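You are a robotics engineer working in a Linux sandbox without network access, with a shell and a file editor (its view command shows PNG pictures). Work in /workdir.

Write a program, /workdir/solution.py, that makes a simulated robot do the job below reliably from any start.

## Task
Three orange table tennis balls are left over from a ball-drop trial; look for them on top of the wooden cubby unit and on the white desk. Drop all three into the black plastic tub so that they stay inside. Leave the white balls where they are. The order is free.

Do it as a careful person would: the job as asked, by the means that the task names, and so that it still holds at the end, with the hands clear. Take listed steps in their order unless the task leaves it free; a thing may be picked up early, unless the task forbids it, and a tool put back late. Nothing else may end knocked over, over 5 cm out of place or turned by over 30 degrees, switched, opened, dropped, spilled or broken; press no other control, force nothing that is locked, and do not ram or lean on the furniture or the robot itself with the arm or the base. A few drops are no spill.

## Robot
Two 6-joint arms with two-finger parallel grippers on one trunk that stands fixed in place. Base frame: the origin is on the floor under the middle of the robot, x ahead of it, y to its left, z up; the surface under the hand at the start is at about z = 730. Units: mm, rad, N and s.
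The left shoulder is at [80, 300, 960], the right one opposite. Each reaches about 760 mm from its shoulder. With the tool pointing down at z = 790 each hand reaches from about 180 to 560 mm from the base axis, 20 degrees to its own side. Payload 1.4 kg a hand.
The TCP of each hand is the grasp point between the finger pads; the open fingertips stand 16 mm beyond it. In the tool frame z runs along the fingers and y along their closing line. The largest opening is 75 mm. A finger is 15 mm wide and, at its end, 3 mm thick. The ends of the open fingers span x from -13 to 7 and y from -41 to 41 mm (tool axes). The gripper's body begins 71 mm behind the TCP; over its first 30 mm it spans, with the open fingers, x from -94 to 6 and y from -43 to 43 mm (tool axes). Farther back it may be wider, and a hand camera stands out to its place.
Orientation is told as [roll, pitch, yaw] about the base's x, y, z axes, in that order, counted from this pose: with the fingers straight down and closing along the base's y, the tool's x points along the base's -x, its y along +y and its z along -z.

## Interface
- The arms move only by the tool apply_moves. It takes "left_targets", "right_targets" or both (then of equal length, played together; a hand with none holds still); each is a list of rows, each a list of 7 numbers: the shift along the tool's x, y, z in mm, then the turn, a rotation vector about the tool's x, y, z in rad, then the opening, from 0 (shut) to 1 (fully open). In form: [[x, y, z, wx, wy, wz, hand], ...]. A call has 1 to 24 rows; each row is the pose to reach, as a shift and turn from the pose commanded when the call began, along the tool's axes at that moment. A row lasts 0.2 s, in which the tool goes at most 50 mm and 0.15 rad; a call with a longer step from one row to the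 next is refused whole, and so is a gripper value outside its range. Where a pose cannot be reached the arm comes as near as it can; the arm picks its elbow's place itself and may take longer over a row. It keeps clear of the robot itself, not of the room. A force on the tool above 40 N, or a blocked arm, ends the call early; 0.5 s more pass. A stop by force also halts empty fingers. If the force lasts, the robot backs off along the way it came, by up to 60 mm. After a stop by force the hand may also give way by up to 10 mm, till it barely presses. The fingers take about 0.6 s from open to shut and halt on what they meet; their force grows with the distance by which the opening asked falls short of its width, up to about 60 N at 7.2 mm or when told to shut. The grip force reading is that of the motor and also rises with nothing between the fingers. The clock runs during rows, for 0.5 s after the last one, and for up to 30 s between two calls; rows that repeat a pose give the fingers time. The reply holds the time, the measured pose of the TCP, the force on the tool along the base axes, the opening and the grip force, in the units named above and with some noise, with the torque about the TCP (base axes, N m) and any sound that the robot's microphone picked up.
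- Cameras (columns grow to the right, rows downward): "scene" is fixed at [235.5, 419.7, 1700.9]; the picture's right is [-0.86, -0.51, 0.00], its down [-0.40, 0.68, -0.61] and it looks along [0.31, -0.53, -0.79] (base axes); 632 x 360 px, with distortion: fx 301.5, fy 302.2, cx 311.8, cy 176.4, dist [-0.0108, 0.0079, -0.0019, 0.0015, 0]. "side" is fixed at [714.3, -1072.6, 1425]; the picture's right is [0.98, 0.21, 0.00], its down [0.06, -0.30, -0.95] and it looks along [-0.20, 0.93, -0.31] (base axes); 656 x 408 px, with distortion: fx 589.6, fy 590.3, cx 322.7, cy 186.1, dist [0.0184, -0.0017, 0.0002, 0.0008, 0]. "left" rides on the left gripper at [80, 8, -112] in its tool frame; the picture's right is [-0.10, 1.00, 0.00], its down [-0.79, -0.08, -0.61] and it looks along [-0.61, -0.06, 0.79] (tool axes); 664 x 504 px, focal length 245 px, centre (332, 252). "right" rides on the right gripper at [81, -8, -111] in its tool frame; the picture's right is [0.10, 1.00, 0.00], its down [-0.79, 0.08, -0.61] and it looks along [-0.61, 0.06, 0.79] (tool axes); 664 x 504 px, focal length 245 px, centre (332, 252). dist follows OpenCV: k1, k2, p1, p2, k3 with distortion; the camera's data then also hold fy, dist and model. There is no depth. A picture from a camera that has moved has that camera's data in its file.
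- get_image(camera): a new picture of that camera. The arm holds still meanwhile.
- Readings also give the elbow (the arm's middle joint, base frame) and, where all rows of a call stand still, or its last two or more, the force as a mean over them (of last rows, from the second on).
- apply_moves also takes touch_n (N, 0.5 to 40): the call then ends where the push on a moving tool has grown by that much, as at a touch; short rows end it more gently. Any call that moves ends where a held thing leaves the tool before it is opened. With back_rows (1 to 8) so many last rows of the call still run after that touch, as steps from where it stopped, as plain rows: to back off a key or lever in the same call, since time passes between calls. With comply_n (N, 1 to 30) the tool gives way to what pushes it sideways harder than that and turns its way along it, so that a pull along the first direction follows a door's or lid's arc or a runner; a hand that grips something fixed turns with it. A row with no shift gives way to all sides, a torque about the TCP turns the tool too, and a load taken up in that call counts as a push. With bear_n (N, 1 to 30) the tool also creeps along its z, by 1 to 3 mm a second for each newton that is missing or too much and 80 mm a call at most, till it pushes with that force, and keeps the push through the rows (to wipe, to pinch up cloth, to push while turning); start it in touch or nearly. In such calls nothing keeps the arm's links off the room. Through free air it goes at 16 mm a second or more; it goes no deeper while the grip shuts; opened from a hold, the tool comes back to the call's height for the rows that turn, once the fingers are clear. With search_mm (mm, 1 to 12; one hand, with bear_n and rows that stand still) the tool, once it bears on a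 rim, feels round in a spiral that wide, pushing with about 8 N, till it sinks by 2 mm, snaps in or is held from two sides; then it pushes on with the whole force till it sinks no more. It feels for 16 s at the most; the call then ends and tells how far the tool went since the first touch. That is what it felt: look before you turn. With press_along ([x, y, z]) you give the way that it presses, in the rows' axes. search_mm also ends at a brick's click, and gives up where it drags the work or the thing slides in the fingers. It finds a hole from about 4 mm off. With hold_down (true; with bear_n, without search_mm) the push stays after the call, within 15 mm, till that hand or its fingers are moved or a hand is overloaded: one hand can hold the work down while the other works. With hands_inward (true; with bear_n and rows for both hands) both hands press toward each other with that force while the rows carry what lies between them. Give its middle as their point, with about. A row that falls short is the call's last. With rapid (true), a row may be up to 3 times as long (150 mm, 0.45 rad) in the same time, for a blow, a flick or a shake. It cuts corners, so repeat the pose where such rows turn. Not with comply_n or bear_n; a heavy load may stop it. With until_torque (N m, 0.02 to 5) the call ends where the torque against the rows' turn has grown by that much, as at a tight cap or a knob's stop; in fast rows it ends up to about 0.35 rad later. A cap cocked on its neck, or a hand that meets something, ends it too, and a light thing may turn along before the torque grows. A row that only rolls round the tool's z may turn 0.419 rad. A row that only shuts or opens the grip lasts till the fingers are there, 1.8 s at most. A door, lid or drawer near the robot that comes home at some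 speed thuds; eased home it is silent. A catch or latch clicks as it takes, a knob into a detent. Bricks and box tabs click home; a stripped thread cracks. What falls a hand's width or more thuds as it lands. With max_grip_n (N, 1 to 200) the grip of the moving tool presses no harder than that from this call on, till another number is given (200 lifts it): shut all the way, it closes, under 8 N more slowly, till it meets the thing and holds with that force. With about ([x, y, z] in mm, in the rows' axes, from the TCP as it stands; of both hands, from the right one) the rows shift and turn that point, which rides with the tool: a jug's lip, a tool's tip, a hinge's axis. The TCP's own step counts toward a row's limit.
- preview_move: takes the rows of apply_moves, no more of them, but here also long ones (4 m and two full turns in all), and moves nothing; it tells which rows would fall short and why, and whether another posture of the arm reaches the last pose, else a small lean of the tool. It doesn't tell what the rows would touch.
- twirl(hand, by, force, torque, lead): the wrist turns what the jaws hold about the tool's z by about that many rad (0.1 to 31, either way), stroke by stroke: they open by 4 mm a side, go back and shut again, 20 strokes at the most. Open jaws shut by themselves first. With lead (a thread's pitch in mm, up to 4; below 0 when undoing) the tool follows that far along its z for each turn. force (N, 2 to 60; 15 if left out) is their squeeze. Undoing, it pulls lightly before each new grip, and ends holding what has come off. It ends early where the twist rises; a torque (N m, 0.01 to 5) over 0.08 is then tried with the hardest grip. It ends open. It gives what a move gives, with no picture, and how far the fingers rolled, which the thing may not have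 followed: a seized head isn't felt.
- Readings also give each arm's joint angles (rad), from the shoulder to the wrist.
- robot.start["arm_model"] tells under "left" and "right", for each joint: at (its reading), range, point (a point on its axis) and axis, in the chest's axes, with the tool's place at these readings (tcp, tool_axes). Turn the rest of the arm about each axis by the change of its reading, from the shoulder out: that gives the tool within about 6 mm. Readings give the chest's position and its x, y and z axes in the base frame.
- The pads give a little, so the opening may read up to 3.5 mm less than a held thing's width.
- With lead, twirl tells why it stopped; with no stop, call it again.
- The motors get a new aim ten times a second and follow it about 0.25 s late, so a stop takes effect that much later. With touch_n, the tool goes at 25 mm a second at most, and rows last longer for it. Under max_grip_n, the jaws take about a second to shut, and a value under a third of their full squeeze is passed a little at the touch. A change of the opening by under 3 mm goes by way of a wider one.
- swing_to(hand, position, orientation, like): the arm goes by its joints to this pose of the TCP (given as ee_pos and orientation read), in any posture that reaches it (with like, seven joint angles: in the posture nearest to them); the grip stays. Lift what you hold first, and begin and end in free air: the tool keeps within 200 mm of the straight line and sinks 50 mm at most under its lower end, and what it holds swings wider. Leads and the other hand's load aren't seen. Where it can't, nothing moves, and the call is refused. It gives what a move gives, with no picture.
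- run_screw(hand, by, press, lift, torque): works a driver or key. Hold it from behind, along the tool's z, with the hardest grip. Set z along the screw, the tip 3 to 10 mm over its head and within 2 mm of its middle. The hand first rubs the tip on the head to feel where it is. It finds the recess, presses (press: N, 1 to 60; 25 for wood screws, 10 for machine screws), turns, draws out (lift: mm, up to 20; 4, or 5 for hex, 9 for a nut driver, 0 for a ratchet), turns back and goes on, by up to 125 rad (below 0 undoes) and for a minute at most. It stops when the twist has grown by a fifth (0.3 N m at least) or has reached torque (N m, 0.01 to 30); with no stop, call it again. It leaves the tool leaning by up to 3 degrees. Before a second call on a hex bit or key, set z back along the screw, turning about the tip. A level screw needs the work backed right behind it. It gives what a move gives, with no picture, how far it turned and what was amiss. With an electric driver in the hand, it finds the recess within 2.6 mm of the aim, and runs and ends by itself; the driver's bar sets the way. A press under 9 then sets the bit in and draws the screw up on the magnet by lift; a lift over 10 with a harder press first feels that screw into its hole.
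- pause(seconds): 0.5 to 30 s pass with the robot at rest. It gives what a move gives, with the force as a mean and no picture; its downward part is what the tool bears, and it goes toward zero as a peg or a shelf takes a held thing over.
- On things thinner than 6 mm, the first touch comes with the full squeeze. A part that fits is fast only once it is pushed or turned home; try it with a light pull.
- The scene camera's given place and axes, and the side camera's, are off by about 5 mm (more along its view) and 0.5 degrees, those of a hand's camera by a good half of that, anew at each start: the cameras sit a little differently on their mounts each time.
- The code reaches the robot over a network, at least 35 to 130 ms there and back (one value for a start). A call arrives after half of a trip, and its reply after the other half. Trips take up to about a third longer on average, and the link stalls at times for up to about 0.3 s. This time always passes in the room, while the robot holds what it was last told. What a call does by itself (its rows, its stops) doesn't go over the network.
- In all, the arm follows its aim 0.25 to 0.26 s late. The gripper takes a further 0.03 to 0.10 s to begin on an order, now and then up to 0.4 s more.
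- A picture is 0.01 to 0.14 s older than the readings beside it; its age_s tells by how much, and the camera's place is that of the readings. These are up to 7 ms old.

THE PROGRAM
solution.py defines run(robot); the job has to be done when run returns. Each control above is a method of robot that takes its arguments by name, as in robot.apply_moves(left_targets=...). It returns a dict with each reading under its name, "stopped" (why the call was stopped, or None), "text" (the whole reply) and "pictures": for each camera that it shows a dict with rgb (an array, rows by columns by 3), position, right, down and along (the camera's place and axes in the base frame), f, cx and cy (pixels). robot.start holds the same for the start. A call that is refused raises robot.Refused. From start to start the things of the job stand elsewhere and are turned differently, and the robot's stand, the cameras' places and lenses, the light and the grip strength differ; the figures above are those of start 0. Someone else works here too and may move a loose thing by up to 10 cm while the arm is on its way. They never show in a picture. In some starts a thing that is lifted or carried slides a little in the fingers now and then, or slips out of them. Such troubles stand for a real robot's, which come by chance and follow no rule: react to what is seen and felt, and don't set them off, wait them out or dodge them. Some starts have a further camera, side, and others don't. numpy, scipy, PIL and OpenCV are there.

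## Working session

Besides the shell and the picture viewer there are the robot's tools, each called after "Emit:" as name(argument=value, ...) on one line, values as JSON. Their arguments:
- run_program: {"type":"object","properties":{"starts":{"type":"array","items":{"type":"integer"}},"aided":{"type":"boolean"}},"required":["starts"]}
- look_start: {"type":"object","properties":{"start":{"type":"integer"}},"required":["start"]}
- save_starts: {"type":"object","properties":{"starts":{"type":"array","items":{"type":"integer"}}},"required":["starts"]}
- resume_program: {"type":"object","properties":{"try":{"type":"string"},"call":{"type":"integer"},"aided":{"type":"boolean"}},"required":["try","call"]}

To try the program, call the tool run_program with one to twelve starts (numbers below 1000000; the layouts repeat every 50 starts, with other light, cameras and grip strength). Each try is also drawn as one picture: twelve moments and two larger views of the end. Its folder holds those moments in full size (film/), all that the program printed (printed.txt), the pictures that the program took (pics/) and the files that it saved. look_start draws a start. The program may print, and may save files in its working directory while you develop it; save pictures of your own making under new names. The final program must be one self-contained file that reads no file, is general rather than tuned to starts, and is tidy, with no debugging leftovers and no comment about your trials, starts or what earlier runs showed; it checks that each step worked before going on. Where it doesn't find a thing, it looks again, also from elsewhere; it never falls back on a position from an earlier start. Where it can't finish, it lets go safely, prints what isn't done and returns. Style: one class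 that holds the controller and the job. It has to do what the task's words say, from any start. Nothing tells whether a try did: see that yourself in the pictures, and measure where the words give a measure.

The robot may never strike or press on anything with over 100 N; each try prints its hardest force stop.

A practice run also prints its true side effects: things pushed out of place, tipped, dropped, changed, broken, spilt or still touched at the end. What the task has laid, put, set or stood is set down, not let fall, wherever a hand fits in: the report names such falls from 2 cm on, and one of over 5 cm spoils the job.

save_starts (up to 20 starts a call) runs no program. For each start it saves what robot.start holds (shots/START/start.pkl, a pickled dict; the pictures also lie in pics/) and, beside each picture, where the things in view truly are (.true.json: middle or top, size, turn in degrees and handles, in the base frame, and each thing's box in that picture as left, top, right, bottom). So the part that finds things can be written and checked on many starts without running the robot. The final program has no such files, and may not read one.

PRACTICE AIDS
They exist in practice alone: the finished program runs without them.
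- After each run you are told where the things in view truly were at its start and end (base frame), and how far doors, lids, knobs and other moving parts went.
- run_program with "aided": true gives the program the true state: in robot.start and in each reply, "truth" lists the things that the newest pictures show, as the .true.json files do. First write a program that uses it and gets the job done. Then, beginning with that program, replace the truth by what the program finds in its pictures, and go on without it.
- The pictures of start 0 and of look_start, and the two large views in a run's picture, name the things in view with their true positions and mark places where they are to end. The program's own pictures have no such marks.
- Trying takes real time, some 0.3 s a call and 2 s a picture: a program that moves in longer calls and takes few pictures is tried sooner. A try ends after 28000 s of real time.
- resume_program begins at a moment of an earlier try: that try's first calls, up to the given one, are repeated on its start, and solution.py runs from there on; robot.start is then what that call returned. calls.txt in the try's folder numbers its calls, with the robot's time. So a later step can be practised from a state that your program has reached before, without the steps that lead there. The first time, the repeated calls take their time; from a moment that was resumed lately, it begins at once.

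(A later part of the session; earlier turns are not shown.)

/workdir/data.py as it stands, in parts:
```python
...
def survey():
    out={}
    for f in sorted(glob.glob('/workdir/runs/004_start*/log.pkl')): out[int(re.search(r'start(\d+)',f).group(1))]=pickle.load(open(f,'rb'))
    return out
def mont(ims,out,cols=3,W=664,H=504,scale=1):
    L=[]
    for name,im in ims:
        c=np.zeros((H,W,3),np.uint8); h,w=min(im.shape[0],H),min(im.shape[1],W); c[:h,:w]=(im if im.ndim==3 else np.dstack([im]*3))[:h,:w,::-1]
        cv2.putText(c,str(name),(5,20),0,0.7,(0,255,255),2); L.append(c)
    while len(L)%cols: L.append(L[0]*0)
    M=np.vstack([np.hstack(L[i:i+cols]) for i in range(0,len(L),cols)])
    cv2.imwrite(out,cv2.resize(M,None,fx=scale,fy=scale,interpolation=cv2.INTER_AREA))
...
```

View /workdir/tmp/a.png

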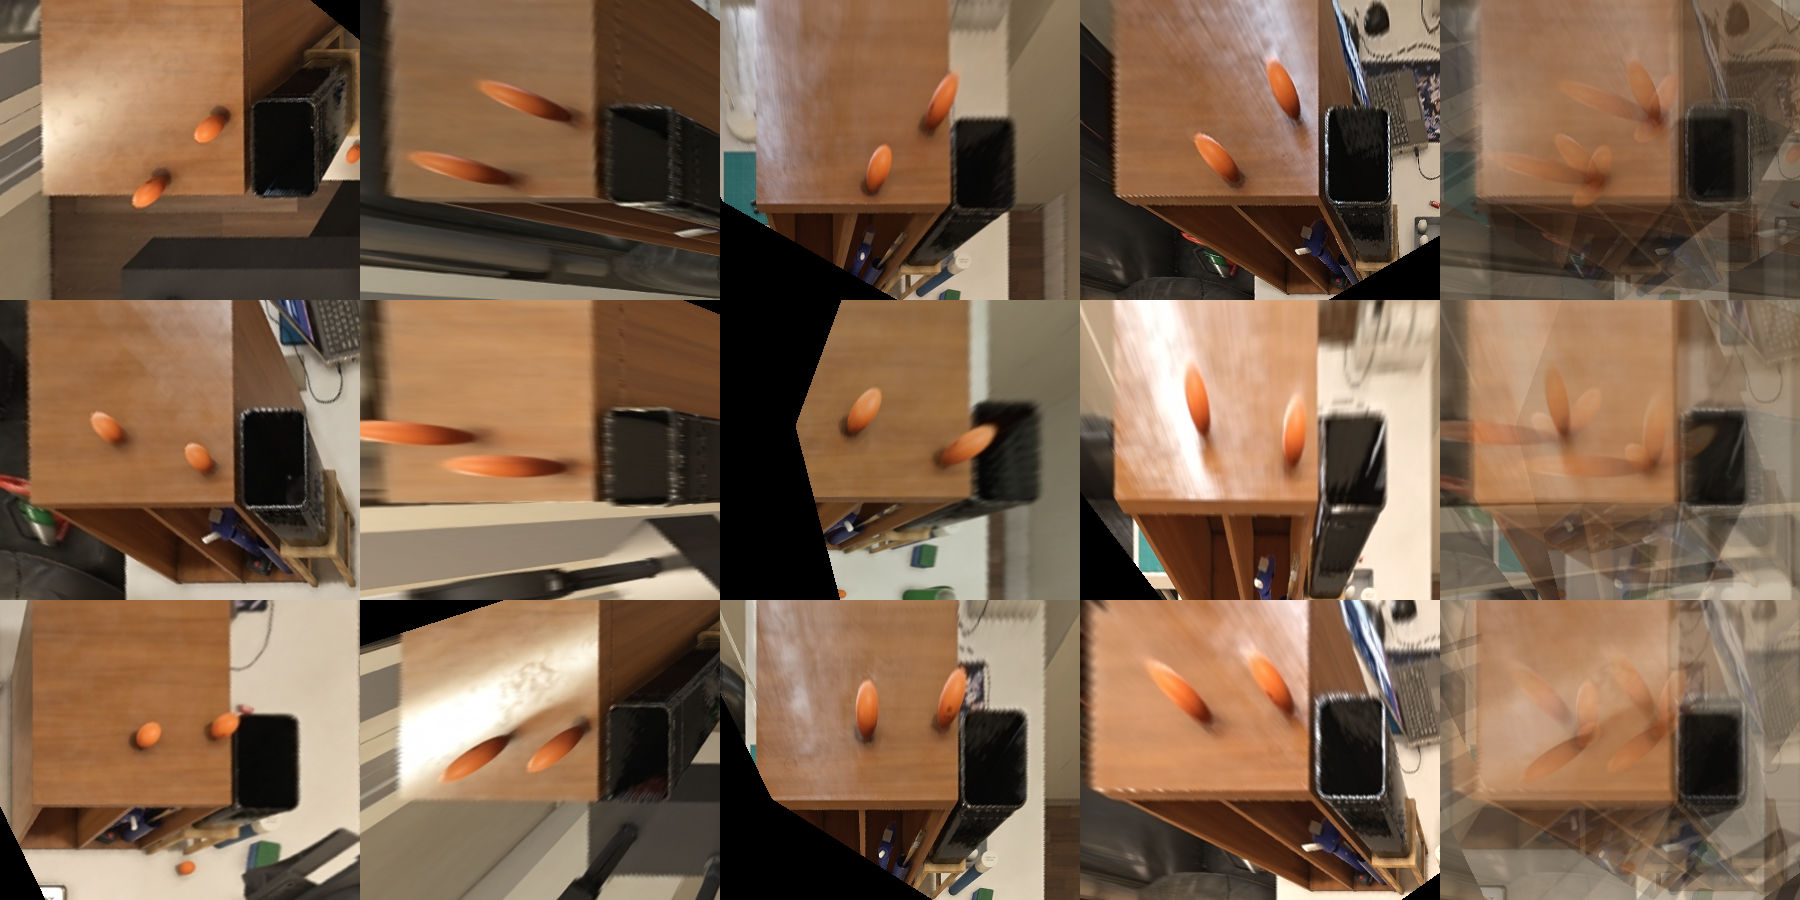

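```bash
cd /workdir && ls && ls runs | head -50 && cat src/1_head.py src/2_kin.py
```

```text
base_dev.py
cam.py
data.py
mont.py
offline.py
per.py
pics
runs
search0.py
shots
solution.py
src
start0
summ.py
t1.py
t2.py
t3.py
t4.py
tmp
truth.py
003_start0
004_start0
004_start1
004_start17
004_start2
004_start20
004_start25
004_start28
004_start3
004_start4
004_start5
004_start8
004_start9
"""Drop the three orange table tennis balls into the black tub.

The cameras give a model of the place: balls, cubby unit, tub and what else
stands on the desk. Every grasp, carry and release is planned against that
model, and each grasp is aimed with the hand's own camera.
Units are mm and rad; places are in the robot's base frame.
"""

import itertools
from types import SimpleNamespace

import cv2
import numpy as np
from scipy import ndimage
from scipy.spatial.transform import Rotation

HANDS = ("left", "right")
SIDE = {"left": 1.0, "right": -1.0}
UP = np.array([0.0, 0.0, 1.0])

# The things of the job.
BALL_COUNT = 3
BALL_RADIUS = 20.0
DESK_Z = 730.0
TUB_RIM = np.array([102.0, 68.0])  # half length and half width
TUB_FOOT = np.array([87.0, 53.0])
TUB_DEPTH = 136.0
TUB_CORNER = 22.0
TUB_WALL = 12.0

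# The arm. A posture is [yaw, slope of the upper arm, slope of the forearm,
# tilt of the wrist from straight down, its sideways swing, roll of the tool].
TOOL_DOWN = np.diag([-1.0, 1.0, -1.0])
WRIST_LINK = 74.0
WRIST_TO_TCP = np.array([43.2, 0.0, 166.5])
LEAST_BEND = 0.15  # of the elbow, when the arm is stretched
WRIST_FOLD = 1.72  # between forearm and hand
STAND = (np.array([-140.0, -420.0, 0.0]), np.array([140.0, 420.0, 865.0]))
FULL_OPENING = 75.0
GRIP_FORCE = 15.0

# The grid in which things standing on the desk are mapped.
GRID_START = np.array([160.0, -620.0, DESK_Z + 5])
GRID_SHAPE = (66, 125, 30)
GRID_STEP = 10.0
CLUTTER_HEIGHT = 190.0


def unit(v):
    return v / np.linalg.norm(v, axis=-1, keepdims=True)


def turn(axis, angle):
    """Rotation matrices about "x", "y" or "z", for angles of any shape."""
    angle = np.asarray(angle, float)
    flat = Rotation.from_euler(axis, angle.reshape(-1, 1)).as_matrix()
    return flat.reshape(angle.shape + (3, 3))


def grid(*axes):
    """All combinations of the given values, one to a row."""
    return np.stack(np.meshgrid(*axes, indexing="ij"), -1).reshape(-1, len(axes))


def box_distance(excess):
    """Signed distance to a box, from how far a point lies beyond each pair of faces."""
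    outside = np.linalg.norm(np.maximum(excess, 0), axis=-1)
    return outside + np.minimum(excess.max(-1), 0)


class BallDrop:
    """The controller of both arms, and the job."""

    def __init__(self, robot):
        self.robot = robot
        self.reading = robot.start
        self.fixed_cameras = [c for c in robot.start["pictures"] if c not in HANDS]

        chest = np.array(robot.start["chest position"], float)
        self.hub = {}
        for hand in HANDS:
            joints = np.array(robot.start["arm_model"][hand]["point"], float) + chest
            self.hub[hand] = np.append(joints[0, :2], joints[1, 2])
        self.shoulder_offset = np.linalg.norm((joints[1] - joints[0])[:2])
        self.upper_arm = np.linalg.norm(joints[3] - joints[1])
        self.forearm = np.linalg.norm(joints[4] - joints[3])

        # How each hand truly lies against its readings: a turn in the tool's
        # axes and a shift. The hand cameras tell both.
        self.twist = {hand: np.eye(3) for hand in HANDS}
        self.shift = {hand: np.zeros(3) for hand in HANDS}
        self.aim = {hand: self.posture_now(hand) for hand in HANDS}
        self.opening = {hand: FULL_OPENING for hand in HANDS}

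        self.room_axes = None
        self.balls = []
        self.cubby = None
        self.tub = None
        self.clutter = None
        self.dropped = 0

    # ---------------------------------------------------------------- kinematics

    def linkage(self, hand, posture):
        """Joint places and tool pose that the motors have at these postures."""
        yaw, upper, fore, tilt, swing, roll = np.moveaxis(np.asarray(posture, float), -1, 0)
        plane = turn("z", yaw)
        shoulder = self.hub[hand] + self.shoulder_offset * plane[..., 0]
        elbow = shoulder + self.upper_arm * (plane @ turn("y", -upper))[..., 0]
        pivot = elbow + self.forearm * (plane @ turn("y", -fore))[..., 0]
        link = plane @ turn("y", -tilt) @ TOOL_DOWN
        wrist = pivot + WRIST_LINK * link[..., 2]
        axes = link @ turn("x", swing) @ turn("z", roll)
        return SimpleNamespace(shoulder=shoulder, elbow=elbow, pivot=pivot, axes=axes,
                               motor=wrist - 62 * link[..., 0], tcp=wrist + axes @ WRIST_TO_TCP)

    def pose_at(self, hand, posture):
        """The true place and axes of the tool at these postures."""
        arm = self.linkage(hand, posture)
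        return arm.tcp + self.shift[hand], arm.axes @ self.twist[hand]

    def solve(self, hand, tcp, axes):
        """Postures for true tool poses, and the reach to spare (below 0: not possible)."""
        axes = axes @ self.twist[hand].T
        wrist = tcp - self.shift[hand] - axes @ WRIST_TO_TCP - self.hub[hand]
        yaw = np.arctan2(wrist[..., 1], wrist[..., 0])
        plane = turn("z", yaw)
        tilt = np.arctan2((axes[..., 2] * plane[..., 0]).sum(-1), -axes[..., 2, 2])
        rest = np.swapaxes(plane @ turn("y", -tilt) @ TOOL_DOWN, -1, -2) @ axes
        swing = np.arctan2(-rest[..., 1, 2], rest[..., 2, 2])
        roll = np.arctan2(-rest[..., 0, 1], rest[..., 0, 0])

        out = np.linalg.norm(wrist[..., :2], axis=-1) - self.shoulder_offset - WRIST_LINK * np.sin(tilt)
        rise = wrist[..., 2] + WRIST_LINK * np.cos(tilt)
        span = np.hypot(out, rise)
        a, b = self.upper_arm, self.forearm
        bend = np.arccos(np.clip((span ** 2 - a * a - b * b) / (2 * a * b), -1, np.cos(LEAST_BEND)))
        upper = np.arctan2(rise, out) + np.arctan2(b * np.sin(bend), a + b * np.cos(bend))
        posture = np.stack([yaw, upper, upper - bend, tilt, swing, roll], -1)
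        spare = np.sqrt(a * a + b * b + 2 * a * b * np.cos(LEAST_BEND)) - span
        return posture, np.where(self.within_limits(posture), spare, -100.0)

    @staticmethod
    def within_limits(posture):
        yaw, upper, fore, tilt, swing, roll = np.moveaxis(posture, -1, 0)
        bend, fold = upper - fore, fore - tilt + np.pi / 2
        return ((bend > LEAST_BEND - 1e-6) & (bend < 2.4) & (np.abs(yaw) < 1.4) & (upper < 2.2)
                & (fold < WRIST_FOLD) & (fold > -1.2) & (np.abs(swing) < 1.3) & (np.abs(roll) < 1.88))

    @staticmethod
    def attitude(heading, tilt, roll=0.0):
        """Tool axes with the fingers tilted from straight down toward a heading."""
        return turn("z", heading) @ turn("y", -np.asarray(tilt)) @ TOOL_DOWN @ turn("z", roll)

    def pose_read(self, hand):
        axes = Rotation.from_euler("xyz", self.reading[hand + "_orientation"]).as_matrix() @ TOOL_DOWN
        return np.array(self.reading[hand + "_ee_pos"], float), axes

    def pose_now(self, hand):
        tcp, axes = self.pose_read(hand)
        return tcp + self.shift[hand], axes @ self.twist[hand]

    def posture_now(self, hand):
        return self.solve(hand, *self.pose_now(hand))[0]

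    @staticmethod
    def hand_shape(hand, opening):
        """Spheres that outline the hand in tool axes: x, y, z, radius, room wanted."""
        rows = []
        for side in (-1, 1):
            for z, thick, front in ((15, 3, -8), (-5, 9, -22), (-30, 17, -45), (-52, 25, -92), (-70, 25, -92)):
                for x in np.linspace(6.5, front, 2 + abs(front) // 30):
                    rows.append((x, side * (opening / 2 + thick), z, 0, 1 if z > -10 else 4))
        rows += [(x, y, -86, 20, 4) for x in (-14, -44, -74) for y in (-23, 23)]
        rows += [(-43, 0, z, 31, 12) for z in (-110, -140, -170, -200)]
        lens, along = np.array([80, 8 * SIDE[hand], -112]), np.array([-0.61, -0.06 * SIDE[hand], 0.79])
        right = unit(np.array([-0.1 * SIDE[hand], 1, 0]))
        for i, j, k in itertools.product((-10, 10), (-10, 10), (-22, -2)):
            rows.append((*(lens + i * right + j * np.cross(along, right) + k * along), 0, 5))
        rows += [(x, 8 * SIDE[hand], -122, 5, 5) for x in (10, 30, 50, 70)]
        return np.array(rows, float)

    def body(self, hand, posture, opening, held=None):
        """Spheres that outline hand, arm and a held ball: centres, radii, room wanted."""
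        arm = self.linkage(hand, posture)
        shape = self.hand_shape(hand, opening)
        if held is not None:
            shape = np.vstack([shape, [*held, BALL_RADIUS, 6]])
        axes = np.swapaxes(arm.axes @ self.twist[hand], -1, -2)
        links = [arm.motor] + [arm.pivot + k * (arm.elbow - arm.pivot) for k in np.linspace(0, 1, 6)]
        links += [arm.elbow + k * (arm.shoulder - arm.elbow) for k in (0.2, 0.4, 0.6)]
        centres = np.concatenate([arm.tcp[..., None, :] + shape[:, :3] @ axes, np.stack(links, -2)], -2)
        return (centres + self.shift[hand], np.append(shape[:, 3], [44.0] * len(links)),
                np.append(shape[:, 4], [12.0] * len(links)))
```

```bash
cd /workdir && cat src/3_cam.py src/4_world.py
```

```text
    # ------------------------------------------------------------------- cameras

    def look(self, camera):
        return self.make_view(camera, self.robot.get_image(camera=camera)["pictures"][camera])

    def make_view(self, camera, picture):
        """A picture with its true camera pose, the robot's outline and the balls in it."""
        rgb = np.ascontiguousarray(picture["rgb"], np.uint8)
        u, _, vt = np.linalg.svd(np.array([picture[k] for k in ("right", "down", "along")], float))
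        view = SimpleNamespace(
            camera=camera, rgb=rgb, lab=cv2.cvtColor(rgb.astype(np.float32) / 255, cv2.COLOR_RGB2Lab),
            origin=np.array(picture["position"], float), axes=u @ vt,
            focal=np.array([picture["f"], picture.get("fy", picture["f"])], float),
            centre=np.array([picture["cx"], picture["cy"]], float) - 0.5,
            distortion=np.array(picture.get("dist", np.zeros(5)), float))
        if camera in HANDS:
            tcp, axes = self.pose_read(camera)
            self.swivel(view, axes @ self.twist[camera] @ axes.T, tcp)
            view.origin += self.shift[camera]
        view.robot = self.robot_outline(view)
        if camera in HANDS and self.room_axes is not None:
            self.level(view)
        view.sightings = self.spot_balls(view)
        return view

    @staticmethod
    def swivel(view, rotation, about):
        view.origin = about + rotation @ (view.origin - about)
        view.axes = view.axes @ rotation.T

    @staticmethod
    def distort(view, flat):
        k1, k2, p1, p2, k3 = view.distortion
        x, y = flat[..., 0], flat[..., 1]
        r2 = np.minimum(x * x + y * y, 4)
        gain = 1 + r2 * (k1 + r2 * (k2 + r2 * k3))
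        return np.stack([x * gain + 2 * p1 * x * y + p2 * (r2 + 2 * x * x),
                         y * gain + 2 * p2 * x * y + p1 * (r2 + 2 * y * y)], -1)

    def project(self, view, points):
        local = (points - view.origin) @ view.axes.T
        flat = np.clip(local[..., :2] / np.maximum(local[..., 2:], 1e-6), -5, 5)
        return self.distort(view, flat) * view.focal + view.centre

    def rays(self, view, pixels):
        flat = wanted = (pixels - view.centre) / view.focal
        for _ in range(4):
            flat = flat + wanted - self.distort(view, flat)
        return unit(np.concatenate([flat, np.ones_like(flat[..., :1])], -1) @ view.axes)

    @staticmethod
    def sample(image, pixels):
        """Image values at these pixels; NaN outside the picture."""
        where = [pixels[..., 1], pixels[..., 0]]
        layers = [ndimage.map_coordinates(layer, where, order=1, cval=np.nan)
                  for layer in np.moveaxis(np.atleast_3d(image), -1, 0)]
        return np.stack(layers, -1) if image.ndim == 3 else layers[0]

    def robot_outline(self, view):
        """The pixels that the arms may cover."""
        mask = np.zeros(view.rgb.shape[:2], np.uint8)
        for hand in HANDS:
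            centres, radii, _ = self.body(hand, self.posture_now(hand), self.reading[hand + "_width"])
            depths = (centres - view.origin) @ view.axes[2]
            radii = np.maximum(radii, 8) + (4 if hand == view.camera else 12)
            for pixel, radius, depth in zip(self.project(view, centres), radii, depths):
                if depth > radius + 20:
                    cv2.circle(mask, tuple(map(int, pixel)), int(radius * view.focal[0] / depth), 1, -1)
        return mask > 0

    def straight_edges(self, view):
        """For each straight edge: the normal of its plane of sight, its middle ray, its length."""
        found = cv2.createLineSegmentDetector().detect(cv2.cvtColor(view.rgb, cv2.COLOR_RGB2GRAY))[0]
        ends = np.zeros((0, 2, 2)) if found is None else found.reshape(-1, 2, 2)
        length = np.linalg.norm(ends[:, 0] - ends[:, 1], axis=1)
        keep = (length > 15) & (self.sample(view.robot.astype(np.float32), ends.mean(1)) < 0.5)
        rays = self.rays(view, ends[keep])
        return unit(np.cross(rays[:, 0], rays[:, 1])), unit(rays.sum(1)), length[keep]

    @staticmethod
    def edge_misfit(normals, middles, directions):
        """The angle by which each edge misses each of three directions."""
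        return normals @ directions.T / np.sqrt(np.maximum(1 - (middles @ directions.T) ** 2, 0.02))

    def edge_agreement(self, edges, directions, tolerance):
        misfit = np.abs(self.edge_misfit(edges[0], edges[1], directions)).min(1)
        return (edges[2] * np.exp(-0.5 * (misfit / tolerance) ** 2)).sum()

    def find_room_axes(self, views):
        """The directions in which the edges of walls and furniture run."""
        edges = [np.concatenate(part) for part in zip(*map(self.straight_edges, views))]
        choices = np.swapaxes(turn("z", np.radians(np.arange(-45, 45, 0.25))), 1, 2)
        self.room_axes = max(choices, key=lambda axes: self.edge_agreement(edges, axes, 0.015))

    def level(self, view):
        """Turn a hand's view till the room's edges run true, and learn the hand's twist from it."""
        hand, edges = view.camera, self.straight_edges(view)
        normals, middles, length = edges
        if length.sum() < 800:
            return
        rotation, doubt = np.eye(3), 0.005
        if np.allclose(self.twist[hand], np.eye(3)):
            guesses = grid(*[np.radians(np.arange(-9, 9.1, 1.5))] * 3)
            choices = Rotation.from_rotvec(guesses).as_matrix()
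            scores = [self.edge_agreement(edges, self.room_axes @ c, 0.022) for c in choices]
            rotation, doubt = choices[np.argmax(scores * np.exp(-(guesses ** 2).sum(1) / 0.2))], 0.1
        for tolerance in (0.02, 0.015, 0.01, 0.008, 0.006, 0.005, 0.005):
            directions = self.room_axes @ rotation
            misfits = self.edge_misfit(normals, middles, directions)
            nearest = np.abs(misfits).argmin(1)
            misfit, along = misfits[np.arange(len(nearest)), nearest], directions[nearest]
            slope = np.cross(normals, along) / np.sqrt(np.maximum(1 - (middles * along).sum(1) ** 2, 0.02))[:, None]
            spread = tolerance + 0.3 / length
            weight = np.exp(-0.5 * (misfit / (1.5 * spread)) ** 2) / spread ** 2
            step = np.linalg.solve(slope.T @ (slope * weight[:, None]) + np.eye(3) / doubt ** 2,
                                   slope.T @ (weight * misfit) + Rotation.from_matrix(rotation).as_rotvec() / doubt ** 2)
            rotation = Rotation.from_rotvec(-step).as_matrix() @ rotation
        tcp, axes = self.pose_now(hand)
        self.swivel(view, rotation, tcp)
        self.twist[hand] = self.twist[hand] @ axes.T @ rotation @ axes

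    # --------------------------------------------------------------------- balls

    def ring_colours(self, view, ray, radii):
        """Colours on circles round a ray: one row a direction, one column a radius."""
        across = unit(np.cross(ray, view.axes[1]))
        angle = np.linspace(0, 2 * np.pi, 72, endpoint=False)
        circle, plane = np.stack([np.cos(angle), np.sin(angle)], 1), np.stack([across, np.cross(ray, across)])
        points = view.origin + ray + radii[:, None] * (circle @ plane)[:, None]
        return self.sample(view.lab, self.project(view, points)), circle, plane

    def fit_outline(self, view, ray, size):
        """Fit a ball's outline; size is the tangent of the angle that its radius fills."""
        pixel = 1 / view.focal[0]
        for span in (0.45, 0.25):
            step = max(0.35 * pixel, size / 80)
            half = int(max(span * size, 2.5 * pixel) / step) + 1
            offsets = np.arange(-half - 2, half + 3) * step
            colours, circle, plane = self.ring_colours(view, ray, size + offsets)
            change, offsets = np.nan_to_num(colours[:, 4:] - colours[:, :-4]), offsets[2:-2]
            change[..., 1] = np.minimum(change[..., 1], 0)
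            edge = np.linalg.norm(change * [0.6, 1.4, 0.5], axis=-1)
            edge /= edge.max(1, keepdims=True) + 3

            model = np.c_[circle, np.ones(len(circle))]
            guesses = grid(*[np.linspace(-0.7, 0.7, 15) * half] * 3)
            columns = np.rint(guesses @ model.T).astype(int) + 3 * half
            votes = np.pad(edge, ((0, 0), (2 * half, 2 * half)))[np.arange(len(circle)), columns]
            fit = guesses[votes.sum(1).argmax()] * step
            for band in (1.5, 1, 1):
                width = band * max(0.8 * pixel, 0.03 * size)
                weight = edge ** 3 * np.exp(-0.5 * ((offsets - (model @ fit)[:, None]) / width) ** 2)
                total = weight.sum(1) + 1e-9
                trust = np.sqrt(np.minimum(total / np.median(total), 1))
                fit = np.linalg.lstsq(model * trust[:, None], trust * (weight @ offsets) / total, rcond=None)[0]
            ray, size = unit(ray + fit[:2] @ plane), max(size + fit[2], pixel)
        return ray, size + 0.25 * pixel

    def is_orange_ball(self, view, ray, size):
        colours = self.ring_colours(view, ray, size * np.array([0.3, 0.55, 0.75, 1.3, 1.45]))[0]
        colours = colours[~np.isnan(colours).any((1, 2))]
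        if len(colours) < 30:
            return False
        _, red, yellow = np.median(colours[:, :3], (0, 1))
        stands_out = colours[:, 1:3, 1].mean(1) - colours[:, 3:, 1].mean(1) > 0.12 * red
        filled = colours[:, :3, 1] > 0.6 * red
        return red > 22 and 0.85 < yellow / red < 2 and stands_out.mean() > 0.7 and filled.mean() > 0.8

    def spot_balls(self, view):
        """The orange balls in a view, each as its ray and its distance by apparent size."""
        red = cv2.GaussianBlur(view.lab[..., 1], (0, 0), 1.0)
        red[view.lab[..., 2] < 0.6 * red] = 0
        found, tried = [], []
        for level in range(17, 62, 3):
            patches = cv2.findContours((red > level).astype(np.uint8), cv2.RETR_EXTERNAL, cv2.CHAIN_APPROX_NONE)[0]
            for patch in patches:
                area = cv2.contourArea(patch)
                if not 16 < area < 20000 or area < 0.42 * np.pi * cv2.minEnclosingCircle(patch)[1] ** 2:
                    continue
                rim = self.rays(view, patch[:, 0])
                ray = unit(rim.mean(0))
                size = np.percentile(np.linalg.norm(rim - ray, axis=1), 70) + 0.5 / view.focal[0]
                if any(np.linalg.norm(ray - r) < 0.3 * s and abs(size / s - 1) < 0.2 for r, s in tried):
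                    continue
                tried.append((ray, size))
                ray, size = self.fit_outline(view, ray, size)
                if all(np.linalg.norm(ray - r) > s for r, s in found) and self.is_orange_ball(view, ray, size):
                    found.append((ray, size))
        return [(ray, BALL_RADIUS * np.hypot(1, size) / size) for ray, size in found]

    def locate_balls(self, views):
        """Join the sightings of several views into balls: place, weight matrix, who saw it."""
        balls = []
        for view in views:
            for ray, distance in view.sightings:
                place = view.origin + distance * ray
                if not (140 < place[0] < 1150 and abs(place[1]) < 800 and DESK_Z - 90 < place[2] < 1300):
                    continue
                along = np.outer(ray, ray)
                spread = (np.eye(3) - along) * (4 + 0.006 * distance) ** 2 + along * (4 + 0.07 * distance) ** 2
                balls.append(SimpleNamespace(place=place, weight=np.linalg.inv(spread), seen=[(view, ray)]))

        def gap(pair):
            one, other = (balls[i] for i in pair)
            if any(a is b for a, _ in one.seen for b, _ in other.seen):
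                return np.inf
            between = one.place - other.place
            return between @ np.linalg.solve(np.linalg.inv(one.weight) + np.linalg.inv(other.weight), between)

        while len(balls) > 1:
            pair = min(itertools.combinations(range(len(balls)), 2), key=gap)
            if gap(pair) > 16:
                break
            other, one = balls.pop(pair[1]), balls[pair[0]]
            weight = one.weight + other.weight
            one.place = np.linalg.solve(weight, one.weight @ one.place + other.weight @ other.place)
            one.weight, one.seen = weight, one.seen + other.seen
        return sorted(balls, key=lambda ball: -len(ball.seen))

    @staticmethod
    def align(views, balls):
        """Shift each view so that it sees these balls where they are taken to be."""
        for view in views:
            misses = [np.cross(ray, np.cross(ball.place - view.origin, ray))
                      for ball in balls for other, ray in ball.seen if other is view]
            if misses:
                view.origin = view.origin + np.mean(misses, 0)

    # ----------------------------------------------------------------- furniture

    def without_robot(self, view, image):
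        """The image with NaN where an arm or a ball may be in the way."""
        hidden = view.robot.astype(np.uint8)
        for ray, distance in view.sightings:
            pixel = self.project(view, view.origin + ray)
            radius = 1.2 * BALL_RADIUS * view.focal[0] / (distance * (ray @ view.axes[2]) ** 2)
            cv2.circle(hidden, tuple(map(int, pixel)), int(radius) + 1, 1, -1)
        image = image.astype(np.float32)
        image[hidden > 0] = np.nan
        return image

    def find_cubby(self, views, balls):
        """The top on which these balls lie: out from them, the first edge that all views agree on."""
        middle = np.mean(balls, 0) - BALL_RADIUS * UP
        colours = [self.without_robot(view, view.lab) for view in views]
        steps = np.arange(-9, 600, 3.0)

        def first_edge(outward, across, band):
            points = middle + steps[:, None, None] * outward + np.linspace(*band, 15)[:, None] * across
            total, count = np.zeros(len(steps) - 4), np.zeros(len(steps) - 4)
            for view, lab in zip(views, colours):
                strip = np.ma.masked_invalid(self.sample(lab, self.project(view, points)))
                change = np.ma.median(strip[4:] - strip[:-4], axis=1).filled(0)
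                change = np.linalg.norm(change * [0.6, 1, 1], axis=1)
                valid = (strip[4:] - strip[:-4])[..., 0].count(1) >= 6
                total, count = total + valid * change / (change + 5), count + valid
            strength = total / (count + 0.3)
            rising = np.flatnonzero(strength > 0.42)
            if not len(rising):
                return steps[-1], 0.0
            peak = rising[0] + strength[rising[0]:rising[0] + 5].argmax()
            return steps[peak + 2], strength[peak]

        def outline(axes, bands):
            edges = np.array([[first_edge(sign * axes[i], axes[1 - i], bands[1 - i]) for i in (0, 1)]
                              for sign in (-1, 1)])
            return SimpleNamespace(middle=middle, axes=axes, low=-edges[0, :, 0], high=edges[1, :, 0],
                                   score=edges[..., 1].sum())

        cubby = outline(self.room_axes, [(-50, 50)] * 2)
        if cubby.score < 1.8:
            turned = [outline(turn("z", yaw) @ self.room_axes, [(-50, 50)] * 2)
                      for yaw in np.radians(np.arange(-44, 46, 4))]
            cubby = max([cubby] + turned, key=lambda option: option.score)
        cubby = outline(cubby.axes, np.clip(np.stack([cubby.low + 10, cubby.high - 10], 1), -130, 130))
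        return cubby if cubby.score > 1.0 and (cubby.high - cubby.low).min() > 150 else None

    def darkness(self, view):
        """1 where the view is as black as the tub, 0 where it is not, NaN where it is hidden."""
        bright = np.percentile(view.lab[..., 0], 85)
        value = view.lab[..., 0] + np.maximum(np.linalg.norm(view.lab[..., 1:], axis=-1) - 5, 0)
        return self.without_robot(view, np.clip((0.55 - value / bright) / 0.3, 0, 1))

    def tub_contrast(self, views, darkness, centre, yaw):
        """How well a tub with its rim's middle at this place matches the dark outlines."""
        corner = np.array([[1, 0], [0.71, 0.71], [0, 1]])
        signs = grid([-1, 1], [-1, 1])[:, None]
        rings = [np.c_[(signs * (half - TUB_CORNER + TUB_CORNER * corner)).reshape(-1, 2), [z] * 12]
                 for half, z in ((TUB_RIM, 0), (TUB_RIM, -10), (TUB_FOOT, -TUB_DEPTH))]
        points = centre + np.vstack(rings) @ turn("z", yaw).T
        total = 0.0
        for view, dark in zip(views, darkness):
            depth = (points - view.origin) @ view.axes[2]
            if depth.min() < 30:
                continue
            pixels = self.project(view, points)
            order = cv2.convexHull(pixels.astype(np.float32), returnPoints=False)[:, 0]
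            order = np.append(order, order[0])
            run = np.append(0, np.cumsum(np.linalg.norm(np.diff(pixels[order], axis=0), axis=1)))
            where = np.linspace(0, run[-1], 64, endpoint=False)
            rim = np.stack([np.interp(where, run, pixels[order, k]) for k in (0, 1)], 1)
            tangent = np.roll(rim, -1, 0) - np.roll(rim, 1, 0)
            normal = np.stack([tangent[:, 1], -tangent[:, 0]], 1) / (np.linalg.norm(tangent, axis=1)[:, None] + 1e-6)
            offsets = np.array([3, 7, 13, -3, -7, -13]) * view.focal[0] / depth.mean()
            values = self.sample(dark, rim + offsets[:, None, None] * normal)
            upper = np.interp(where, run, order < 24)
            total += np.nansum((values[3:] - values[:3]) * (0.4 + 0.6 * upper)) / (3 * len(rim))
        return total / len(views)

    def fit_tub(self, views, darkness, centre, yaw, free_height):
        """Climb from a guess to the tub pose that matches best."""
        def score(x):
            return self.tub_contrast(views, darkness, x[:3], x[3] / 100)

        best = np.append(centre, 100 * yaw)
        top = score(best)
        moves = [sign * row for row in np.eye(4)[[0, 1, 3, 2][:3 + free_height]] for sign in (-1, 1)]
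        for step in (12, 6, 3, 1.5):
            for _ in range(15):
                value, index = max((score(best + step * move), i) for i, move in enumerate(moves))
                if value <= top:
                    break
                top, best = value, best + step * moves[index]
        return SimpleNamespace(centre=best[:3], yaw=best[3] / 100, score=top)

    def find_tub(self, views):
        """Sweep down for places that are black in every view, and fit the tub's outline there."""
        darkness = [self.darkness(view) for view in views]
        xs, ys = np.arange(200, 1000, 12.0), np.arange(-650, 650, 12.0)
        fits = []
        for z in np.arange(1150, DESK_Z + TUB_DEPTH - 20, -20.0):
            points = grid(xs, ys, [z])
            seen = np.array([self.sample(dark, self.project(view, points)) for view, dark in zip(views, darkness)])
            solid = np.nan_to_num(seen, nan=1.0).min(0) * (np.isfinite(seen).sum(0) >= 2)
            fill = ndimage.uniform_filter(solid.reshape(len(xs), len(ys)), 9).ravel()
            if fill.max() > 0.6 and len(fits) < 5:
                centre = points[fill > fill.max() - 0.05]
                centre = centre[np.linalg.norm(centre - points[fill.argmax()], axis=1) < 120].mean(0)
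                yaw = max(np.radians(np.arange(0, 180, 15)),
                          key=lambda angle: self.tub_contrast(views, darkness, centre, angle))
                fits.append(self.fit_tub(views, darkness, centre, yaw, True))
        tub = max(fits, key=lambda fit: fit.score, default=None)
        return tub if tub and tub.score > 0.2 else None

    def desk_pixels(self, view, floor):
        """Where a view shows the bare white desk."""
        colours = self.sample(self.without_robot(view, view.lab), self.project(view, floor))
        colours = colours[(colours[:, 0] > 45) & (np.linalg.norm(colours[:, 1:], axis=1) < 25)]
        if len(colours) < 50:
            return np.zeros(view.robot.shape, np.float32)
        white, lab = np.median(colours, 0), cv2.GaussianBlur(view.lab, (0, 0), 0.8)
        bare = (lab[..., 0] > 0.55 * white[0]) & (np.linalg.norm(lab[..., 1:] - white[1:], axis=-1) < 10)
        bare &= ~view.robot & (np.hypot(*np.gradient(lab[..., 0])) < 3)
        labels = ndimage.label(ndimage.binary_opening(bare))[0]
        return ((np.bincount(labels.ravel()) > 1200)[labels] & (labels > 0)).astype(np.float32)

    def map_clutter(self, views):
        """Distances to what stands on the desk: a place is free if some view sees the desk through it."""
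        points = GRID_START + GRID_STEP * grid(*map(np.arange, GRID_SHAPE)).reshape(GRID_SHAPE + (3,))
        floor = points[:, :, 0]
        free = points[..., 2] > DESK_Z + CLUTTER_HEIGHT
        for view in views:
            free |= self.sample(self.desk_pixels(view, floor.reshape(-1, 3)), self.project(view, points)) > 0.5
        desk = np.zeros(GRID_SHAPE[:2], np.uint8)
        if free[..., 0].any():
            cv2.fillConvexPoly(desk, cv2.convexHull(cv2.findNonZero(free[..., 0].astype(np.uint8))), 1)
        solid = ~np.logical_or.accumulate(free, axis=2)
        solid &= (ndimage.binary_erosion(desk, iterations=2) & solid[..., 1])[..., None]
        for ball in self.balls:
            solid[np.linalg.norm(floor - ball, axis=-1) < 2.2 * BALL_RADIUS] = False
        solid |= np.roll(solid, 1, axis=2)
        self.clutter = GRID_STEP * (ndimage.distance_transform_edt(~solid) - ndimage.distance_transform_edt(solid))
```

```bash
cd /workdir && cat t4.py truth.py data.py offline.py && cat solution.py && nproc
```

```text
from data import *; from offline import *; import time
S=load(); from scipy import ndimage
tiles=[]; noside=len(sys.argv)>1; keep={}
for s,d in survey().items():
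    t0=time.time()
    j=S.BallDrop(types.SimpleNamespace(start=d['start'])); R,t=world(s)
    fx=[c for c in j.fixed_cameras if not(noside and c=='side')]
    F=[j.make_view(c,d['start']['pictures'][c]) for c in fx]; j.find_room_axes(F); V={}
    V0=[j.make_view(c,d['start']['pictures'][c]) for c in S.HANDS]
    for e in d['log']:
        if noside and e['cam']=='side': continue
        j.reading=e['read']; V[e['tag'],e['cam']]=j.make_view(e['cam'],e['pic'])
    top=[v for k,v in V.items() if k[0]=='high']; allv=top+[V['low','left'],V['low','right']]+V0
    B=j.locate_balls(allv); T=balls(s)
    o=' '.join(f"{len(b.seen)}:{(b.place-min(T,key=lambda x:np.linalg.norm(x-b.place))).round().astype(int)}" for b in B)
    B=[b for b in B if len(b.seen)>1]; hi=[b for b in B if b.place[2]>950]; j.align(top,hi); j.balls=[b.place for b in B]
    c=j.find_cubby(top,[b.place for b in hi]); tub=j.find_tub(top); tt=one(s,'plastic tub')
    cs=np.array([(c.middle+np.array([a,b,0])@c.axes-t)@R for a in(c.low[0],c.high[0]) for b in(c.low[1],c.high[1])])
    j.map_clutter(allv+F)
    print(s,o,'| cubby',cs.min(0).round(),cs.max(0).round()[:2],round(c.score,2),'| tub',(tub.centre-tt['centre']-[0,0,68]).round(),round((np.degrees(tub.yaw)-tt['yaw'])%180-90),round(tub.score,2),round(time.time()-t0,1))
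    H=(j.clutter<0).sum(2)[::-1,::-1]; im=cv2.applyColorMap((H*12).clip(0,255).astype(np.uint8),cv2.COLORMAP_JET); tiles.append((s,cv2.resize(im,None,fx=4,fy=4,interpolation=0)[:,:,::-1]))
    j.cubby,j.tub=c,tub; keep[s]={k:v for k,v in j.__dict__.items() if k!='robot'}
mont(tiles,'tmp/a.png',cols=3,W=504,H=268); pickle.dump(keep,open('tmp/worlds.pkl','wb'))
import json,glob,pickle,os,numpy as np
def things(s):
    th={}
    for f in glob.glob(f'/workdir/shots/{s}/pics/*.true.json'):
        for t in json.load(open(f))['things']:
            th[(t['name'],tuple(t['centre']))]=t
    return list(th.values())
def start(s): return pickle.load(open(f'/workdir/shots/{s}/start.pkl','rb'))
def balls(s): return [np.array(t['centre']) for t in things(s) if t['name']=='table tennis ball']
def one(s,n):
    r=[t for t in things(s) if t['name']==n]; return r[0] if r else None
def world(s):
    # frame of the steel dish -> start 0 coordinates
    d=one(s,'steel dish'); a=np.radians(d['yaw']+90); R=np.array([[np.cos(a),-np.sin(a),0],[np.sin(a),np.cos(a),0],[0,0,1]])
    t=np.array(d['centre'])-R@np.array([385,250,740.]); return R,t
import pickle,glob,re,cv2,numpy as np
def survey():
    out={}
    for f in sorted(glob.glob('/workdir/runs/004_start*/log.pkl')): out[int(re.search(r'start(\d+)',f).group(1))]=pickle.load(open(f,'rb'))
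    return out
def mont(ims,out,cols=3,W=664,H=504,scale=1):
    L=[]
    for name,im in ims:
        c=np.zeros((H,W,3),np.uint8); h,w=min(im.shape[0],H),min(im.shape[1],W); c[:h,:w]=(im if im.ndim==3 else np.dstack([im]*3))[:h,:w,::-1]
        cv2.putText(c,str(name),(5,20),0,0.7,(0,255,255),2); L.append(c)
    while len(L)%cols: L.append(L[0]*0)
    M=np.vstack([np.hstack(L[i:i+cols]) for i in range(0,len(L),cols)])
    cv2.imwrite(out,cv2.resize(M,None,fx=scale,fy=scale,interpolation=cv2.INTER_AREA))
from truth import *
def allpics():
    L=[]
    for s in range(30):
        for c,p in start(s)['pictures'].items(): L.append((s,'start',c,p))
    for s,d in survey().items():
        for e in d['log']: L.append((s,e['tag'],e['cam'],e['pic']))
    return L
import types,sys,glob,importlib
def load():
    src=''.join(open(f).read() for f in sorted(glob.glob('/workdir/src/[0-9]_*.py'))); m=types.ModuleType('sol'); exec(compile(src,'sol','exec'),m.__dict__); return m
import numpy as np, cv2, pickle, time, os
from scipy.spatial.transform import Rotation as Rot
DOWN=np.diag([-1.,1,-1]); rad=np.radians
def pose(r,h): return np.array(r[h+'_ee_pos'],float), Rot.from_euler('xyz',r[h+'_orientation']).as_matrix()@DOWN
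def att(head,tilt,roll=0): return Rot.from_euler('z',head).as_matrix()@Rot.from_euler('y',-tilt).as_matrix()@DOWN@Rot.from_euler('z',roll).as_matrix()
Y={'left':300,'right':-300}
def polar(h,r,az,z,tilt,roll=0,dh=0): return np.array([60+r*np.cos(az),Y[h]+r*np.sin(az),z]),att(az+dh,rad(tilt),rad(roll))
class J:
    def __init__(s,robot):
        s.robot=robot; s.r=robot.start; s.cmd={h:pose(s.r,h) for h in('left','right')}; s.g={'left':1.,'right':1.}; s.log=[]
    def moves(s,goals,step=30,hold=0,n=None,**kw):
        D={}
        for h,(p,R) in goals.items():
            p0,R0=s.cmd[h]; D[h]=(R0.T@(np.array(p)-p0),Rot.from_matrix(R0.T@R).as_rotvec())
        n=n or max(1,max(int(np.ceil(max(np.linalg.norm(d)/step,np.linalg.norm(w)/.1))) for d,w in D.values()))
        a={}
        for h,(d,w) in D.items():
            rows=[list(d*k/n)+list(w*k/n)+[s.g[h]] for k in range(1,n+1)]; rows+=rows[-1:]*hold
            a[h+'_targets']=[[float(x) for x in r] for r in rows]
        s.r=s.robot.apply_moves(**a,**kw)
        for h,(p,R) in goals.items():
            s.cmd[h]=(np.array(p,float),R); q,Q=pose(s.r,h)
            print(h,'t',s.r['clock'],'cmd',np.round(p,1),'err',(q-p).round(1),np.degrees(Rot.from_matrix(Q@R.T).as_rotvec()).round(1),'F',s.r[h+'_force'],'w',s.r[h+'_width'],s.r[h+'_finger_force'],s.r['stopped'],[l for l in s.r['text'].split('\n') if 'reach' in l or 'sound' in l or 'heard' in l])
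        return s.r
    def move(s,h,p,R,g=None,**kw):
        if g is not None: s.g[h]=g
        return s.moves({h:(p,R)},**kw)
    def snap(s,tag,*cams):
        for c in cams:
            r=s.robot.get_image(camera=c); s.log.append(dict(tag=tag,cam=c,pic=r['pictures'][c],read={k:v for k,v in s.r.items() if k not in('pictures','text','truth')},truth=r.get('truth')))
        return r
    def save(s): pickle.dump(dict(start=s.robot.start,log=s.log),open('log.pkl','wb'))
def run(robot):
    j=J(robot); S={'left':-1,'right':1}
    j.moves({h:polar(h,225,0,960,10) for h in S})
    j.moves({h:polar(h,200,S[h]*rad(30),1060,15) for h in S},hold=2)
    j.snap('low','left','right','scene','side')
    j.moves({h:polar(h,310,S[h]*rad(25),1230,50) for h in S},hold=2)
    j.snap('high','left','right','scene','side')
    j.save()
2
```

View /workdir/start0/pics/000_scene.png

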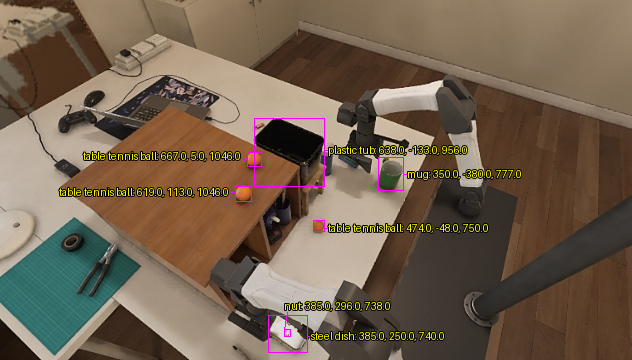

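```bash
cd /workdir && cat > t5.py <<'EOF'
from data import *; from offline import *
D=survey(); L=[]
for s in (0,8,9):
    for e in D[s]['log']:
        if e['tag']=='high' and e['cam'] in('left','right'): L.append((f"{s} {e['cam']}",e['pic']['rgb']))
    L.append((f"{s} scene",[e for e in D[s]['log'] if e['tag']=='high' and e['cam']=='scene'][0]['pic']['rgb']))
mont(L,'tmp/a.png')
EOF
python t5.py; cat search0.py | head -80
```

```text
from truth import *
from scipy.spatial.transform import Rotation as Rot
import itertools,sys
DOWN=np.diag([-1.,1,-1])
def handpts(h,w):
    sg=1 if h=='left' else -1
    r=np.array([-.1*sg,1,0]);d=np.array([-.79,-.08*sg,-.61]);a=np.array([-.61,-.06*sg,.79]); c=np.array([80,8*sg,-112])-12*a
    cam=[c+10*(i*r+j*d+k*a) for i,j,k in itertools.product((-1,0,1),repeat=3)]+[[x,8*sg,-121] for x in(20,40,60)]
    fin=[[x,s*y,z] for s in(-1,1) for x,y,z in[(6,w/2+3,15),(-8,w/2+3,15),(7,w/2+25,-55),(7,w/2+25,-70),(-50,w/2+25,-55),(6,43,-71),(6,43,-101)]]
    return np.array(cam),np.array(fin)
def box(P,lo,hi):
    q=np.maximum(np.array(lo)-P,P-np.array(hi)); return np.linalg.norm(np.maximum(q,0),axis=-1)+np.minimum(q.max(-1),0)
def sdf(P,tub=True):
    d=box(P,[548,-50,600],[1080,350,1026])
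    o=box(P,[536,-201,600],[740,-65,1024]); i=box(P,[548,-189,890],[728,-77,2000])
    return np.minimum(d,np.maximum(o,-i) if tub else o)
def best(b,R,t,off,w,tub,rolls):
    out=[]
    for h,y0 in(('left',300),('right',-300)):
        az=np.degrees(np.arctan2(b[1]-y0,b[0]-60))
        G=np.array(list(itertools.product(az+np.arange(-40,41,4),np.arange(20,85,1.),rolls)))
        M=(Rot.from_euler('z',G[:,0],degrees=True)*Rot.from_euler('y',-G[:,1],degrees=True)*Rot.from_matrix(DOWN)*Rot.from_euler('z',G[:,2],degrees=True)).as_matrix()
        p=b-M@off; W=p+M@np.array([-43.4,0,-166.5]); u=W-[60,y0,0]; u[:,2]=0; u/=np.linalg.norm(u,axis=1)[:,None]
        n=np.cross([0,0,1],u); z=M[:,:,2]; zp=z-(z*n).sum(1)[:,None]*n; zp/=np.linalg.norm(zp,axis=1)[:,None]
        Wp=W-74*zp; D=np.linalg.norm(Wp-(np.array([60,y0,960])+20*u),axis=1)
        cam,fin=handpts(h,w)
        cc=sdf((p[:,None]+np.einsum('nij,kj->nki',M,cam)-t)@R,tub).min(1); cf=sdf((p[:,None]+np.einsum('nij,kj->nki',M,fin)-t)@R,tub).min(1)
        sc=np.where(D<513,np.minimum(cc,cf+3)+.01*(cc.clip(max=20)+cf),-99); k=sc.argmax()
        out.append((sc[k],f"{h[0]} hd{G[k,0]-az:4.0f} t{G[k,1]:.0f} r{G[k,2]:4.0f} cam{cc[k]:4.0f} fin{cf[k]:3.0f}"))
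    return max(out)[1]
if __name__=='__main__':
  for s in range(30):
    R,t=world(s)
    for b in balls(s):
        if b[2]<900: continue
        w=R.T@(b-t)
        if w[0]<645: continue
        print(s,w[:2].round(),'|',best(b,R,t,np.array([1,0,7]),54,False,[0]),'|',best(b,R,t,np.array([1,0,7]),54,False,np.arange(-50,51,5)),'|',best(b,R,t,np.array([1,0,7]),54,True,np.arange(-50,51,5)),'|',best(b,R,t,np.array([3,0,11]),50,False,np.arange(-50,51,5)))
```

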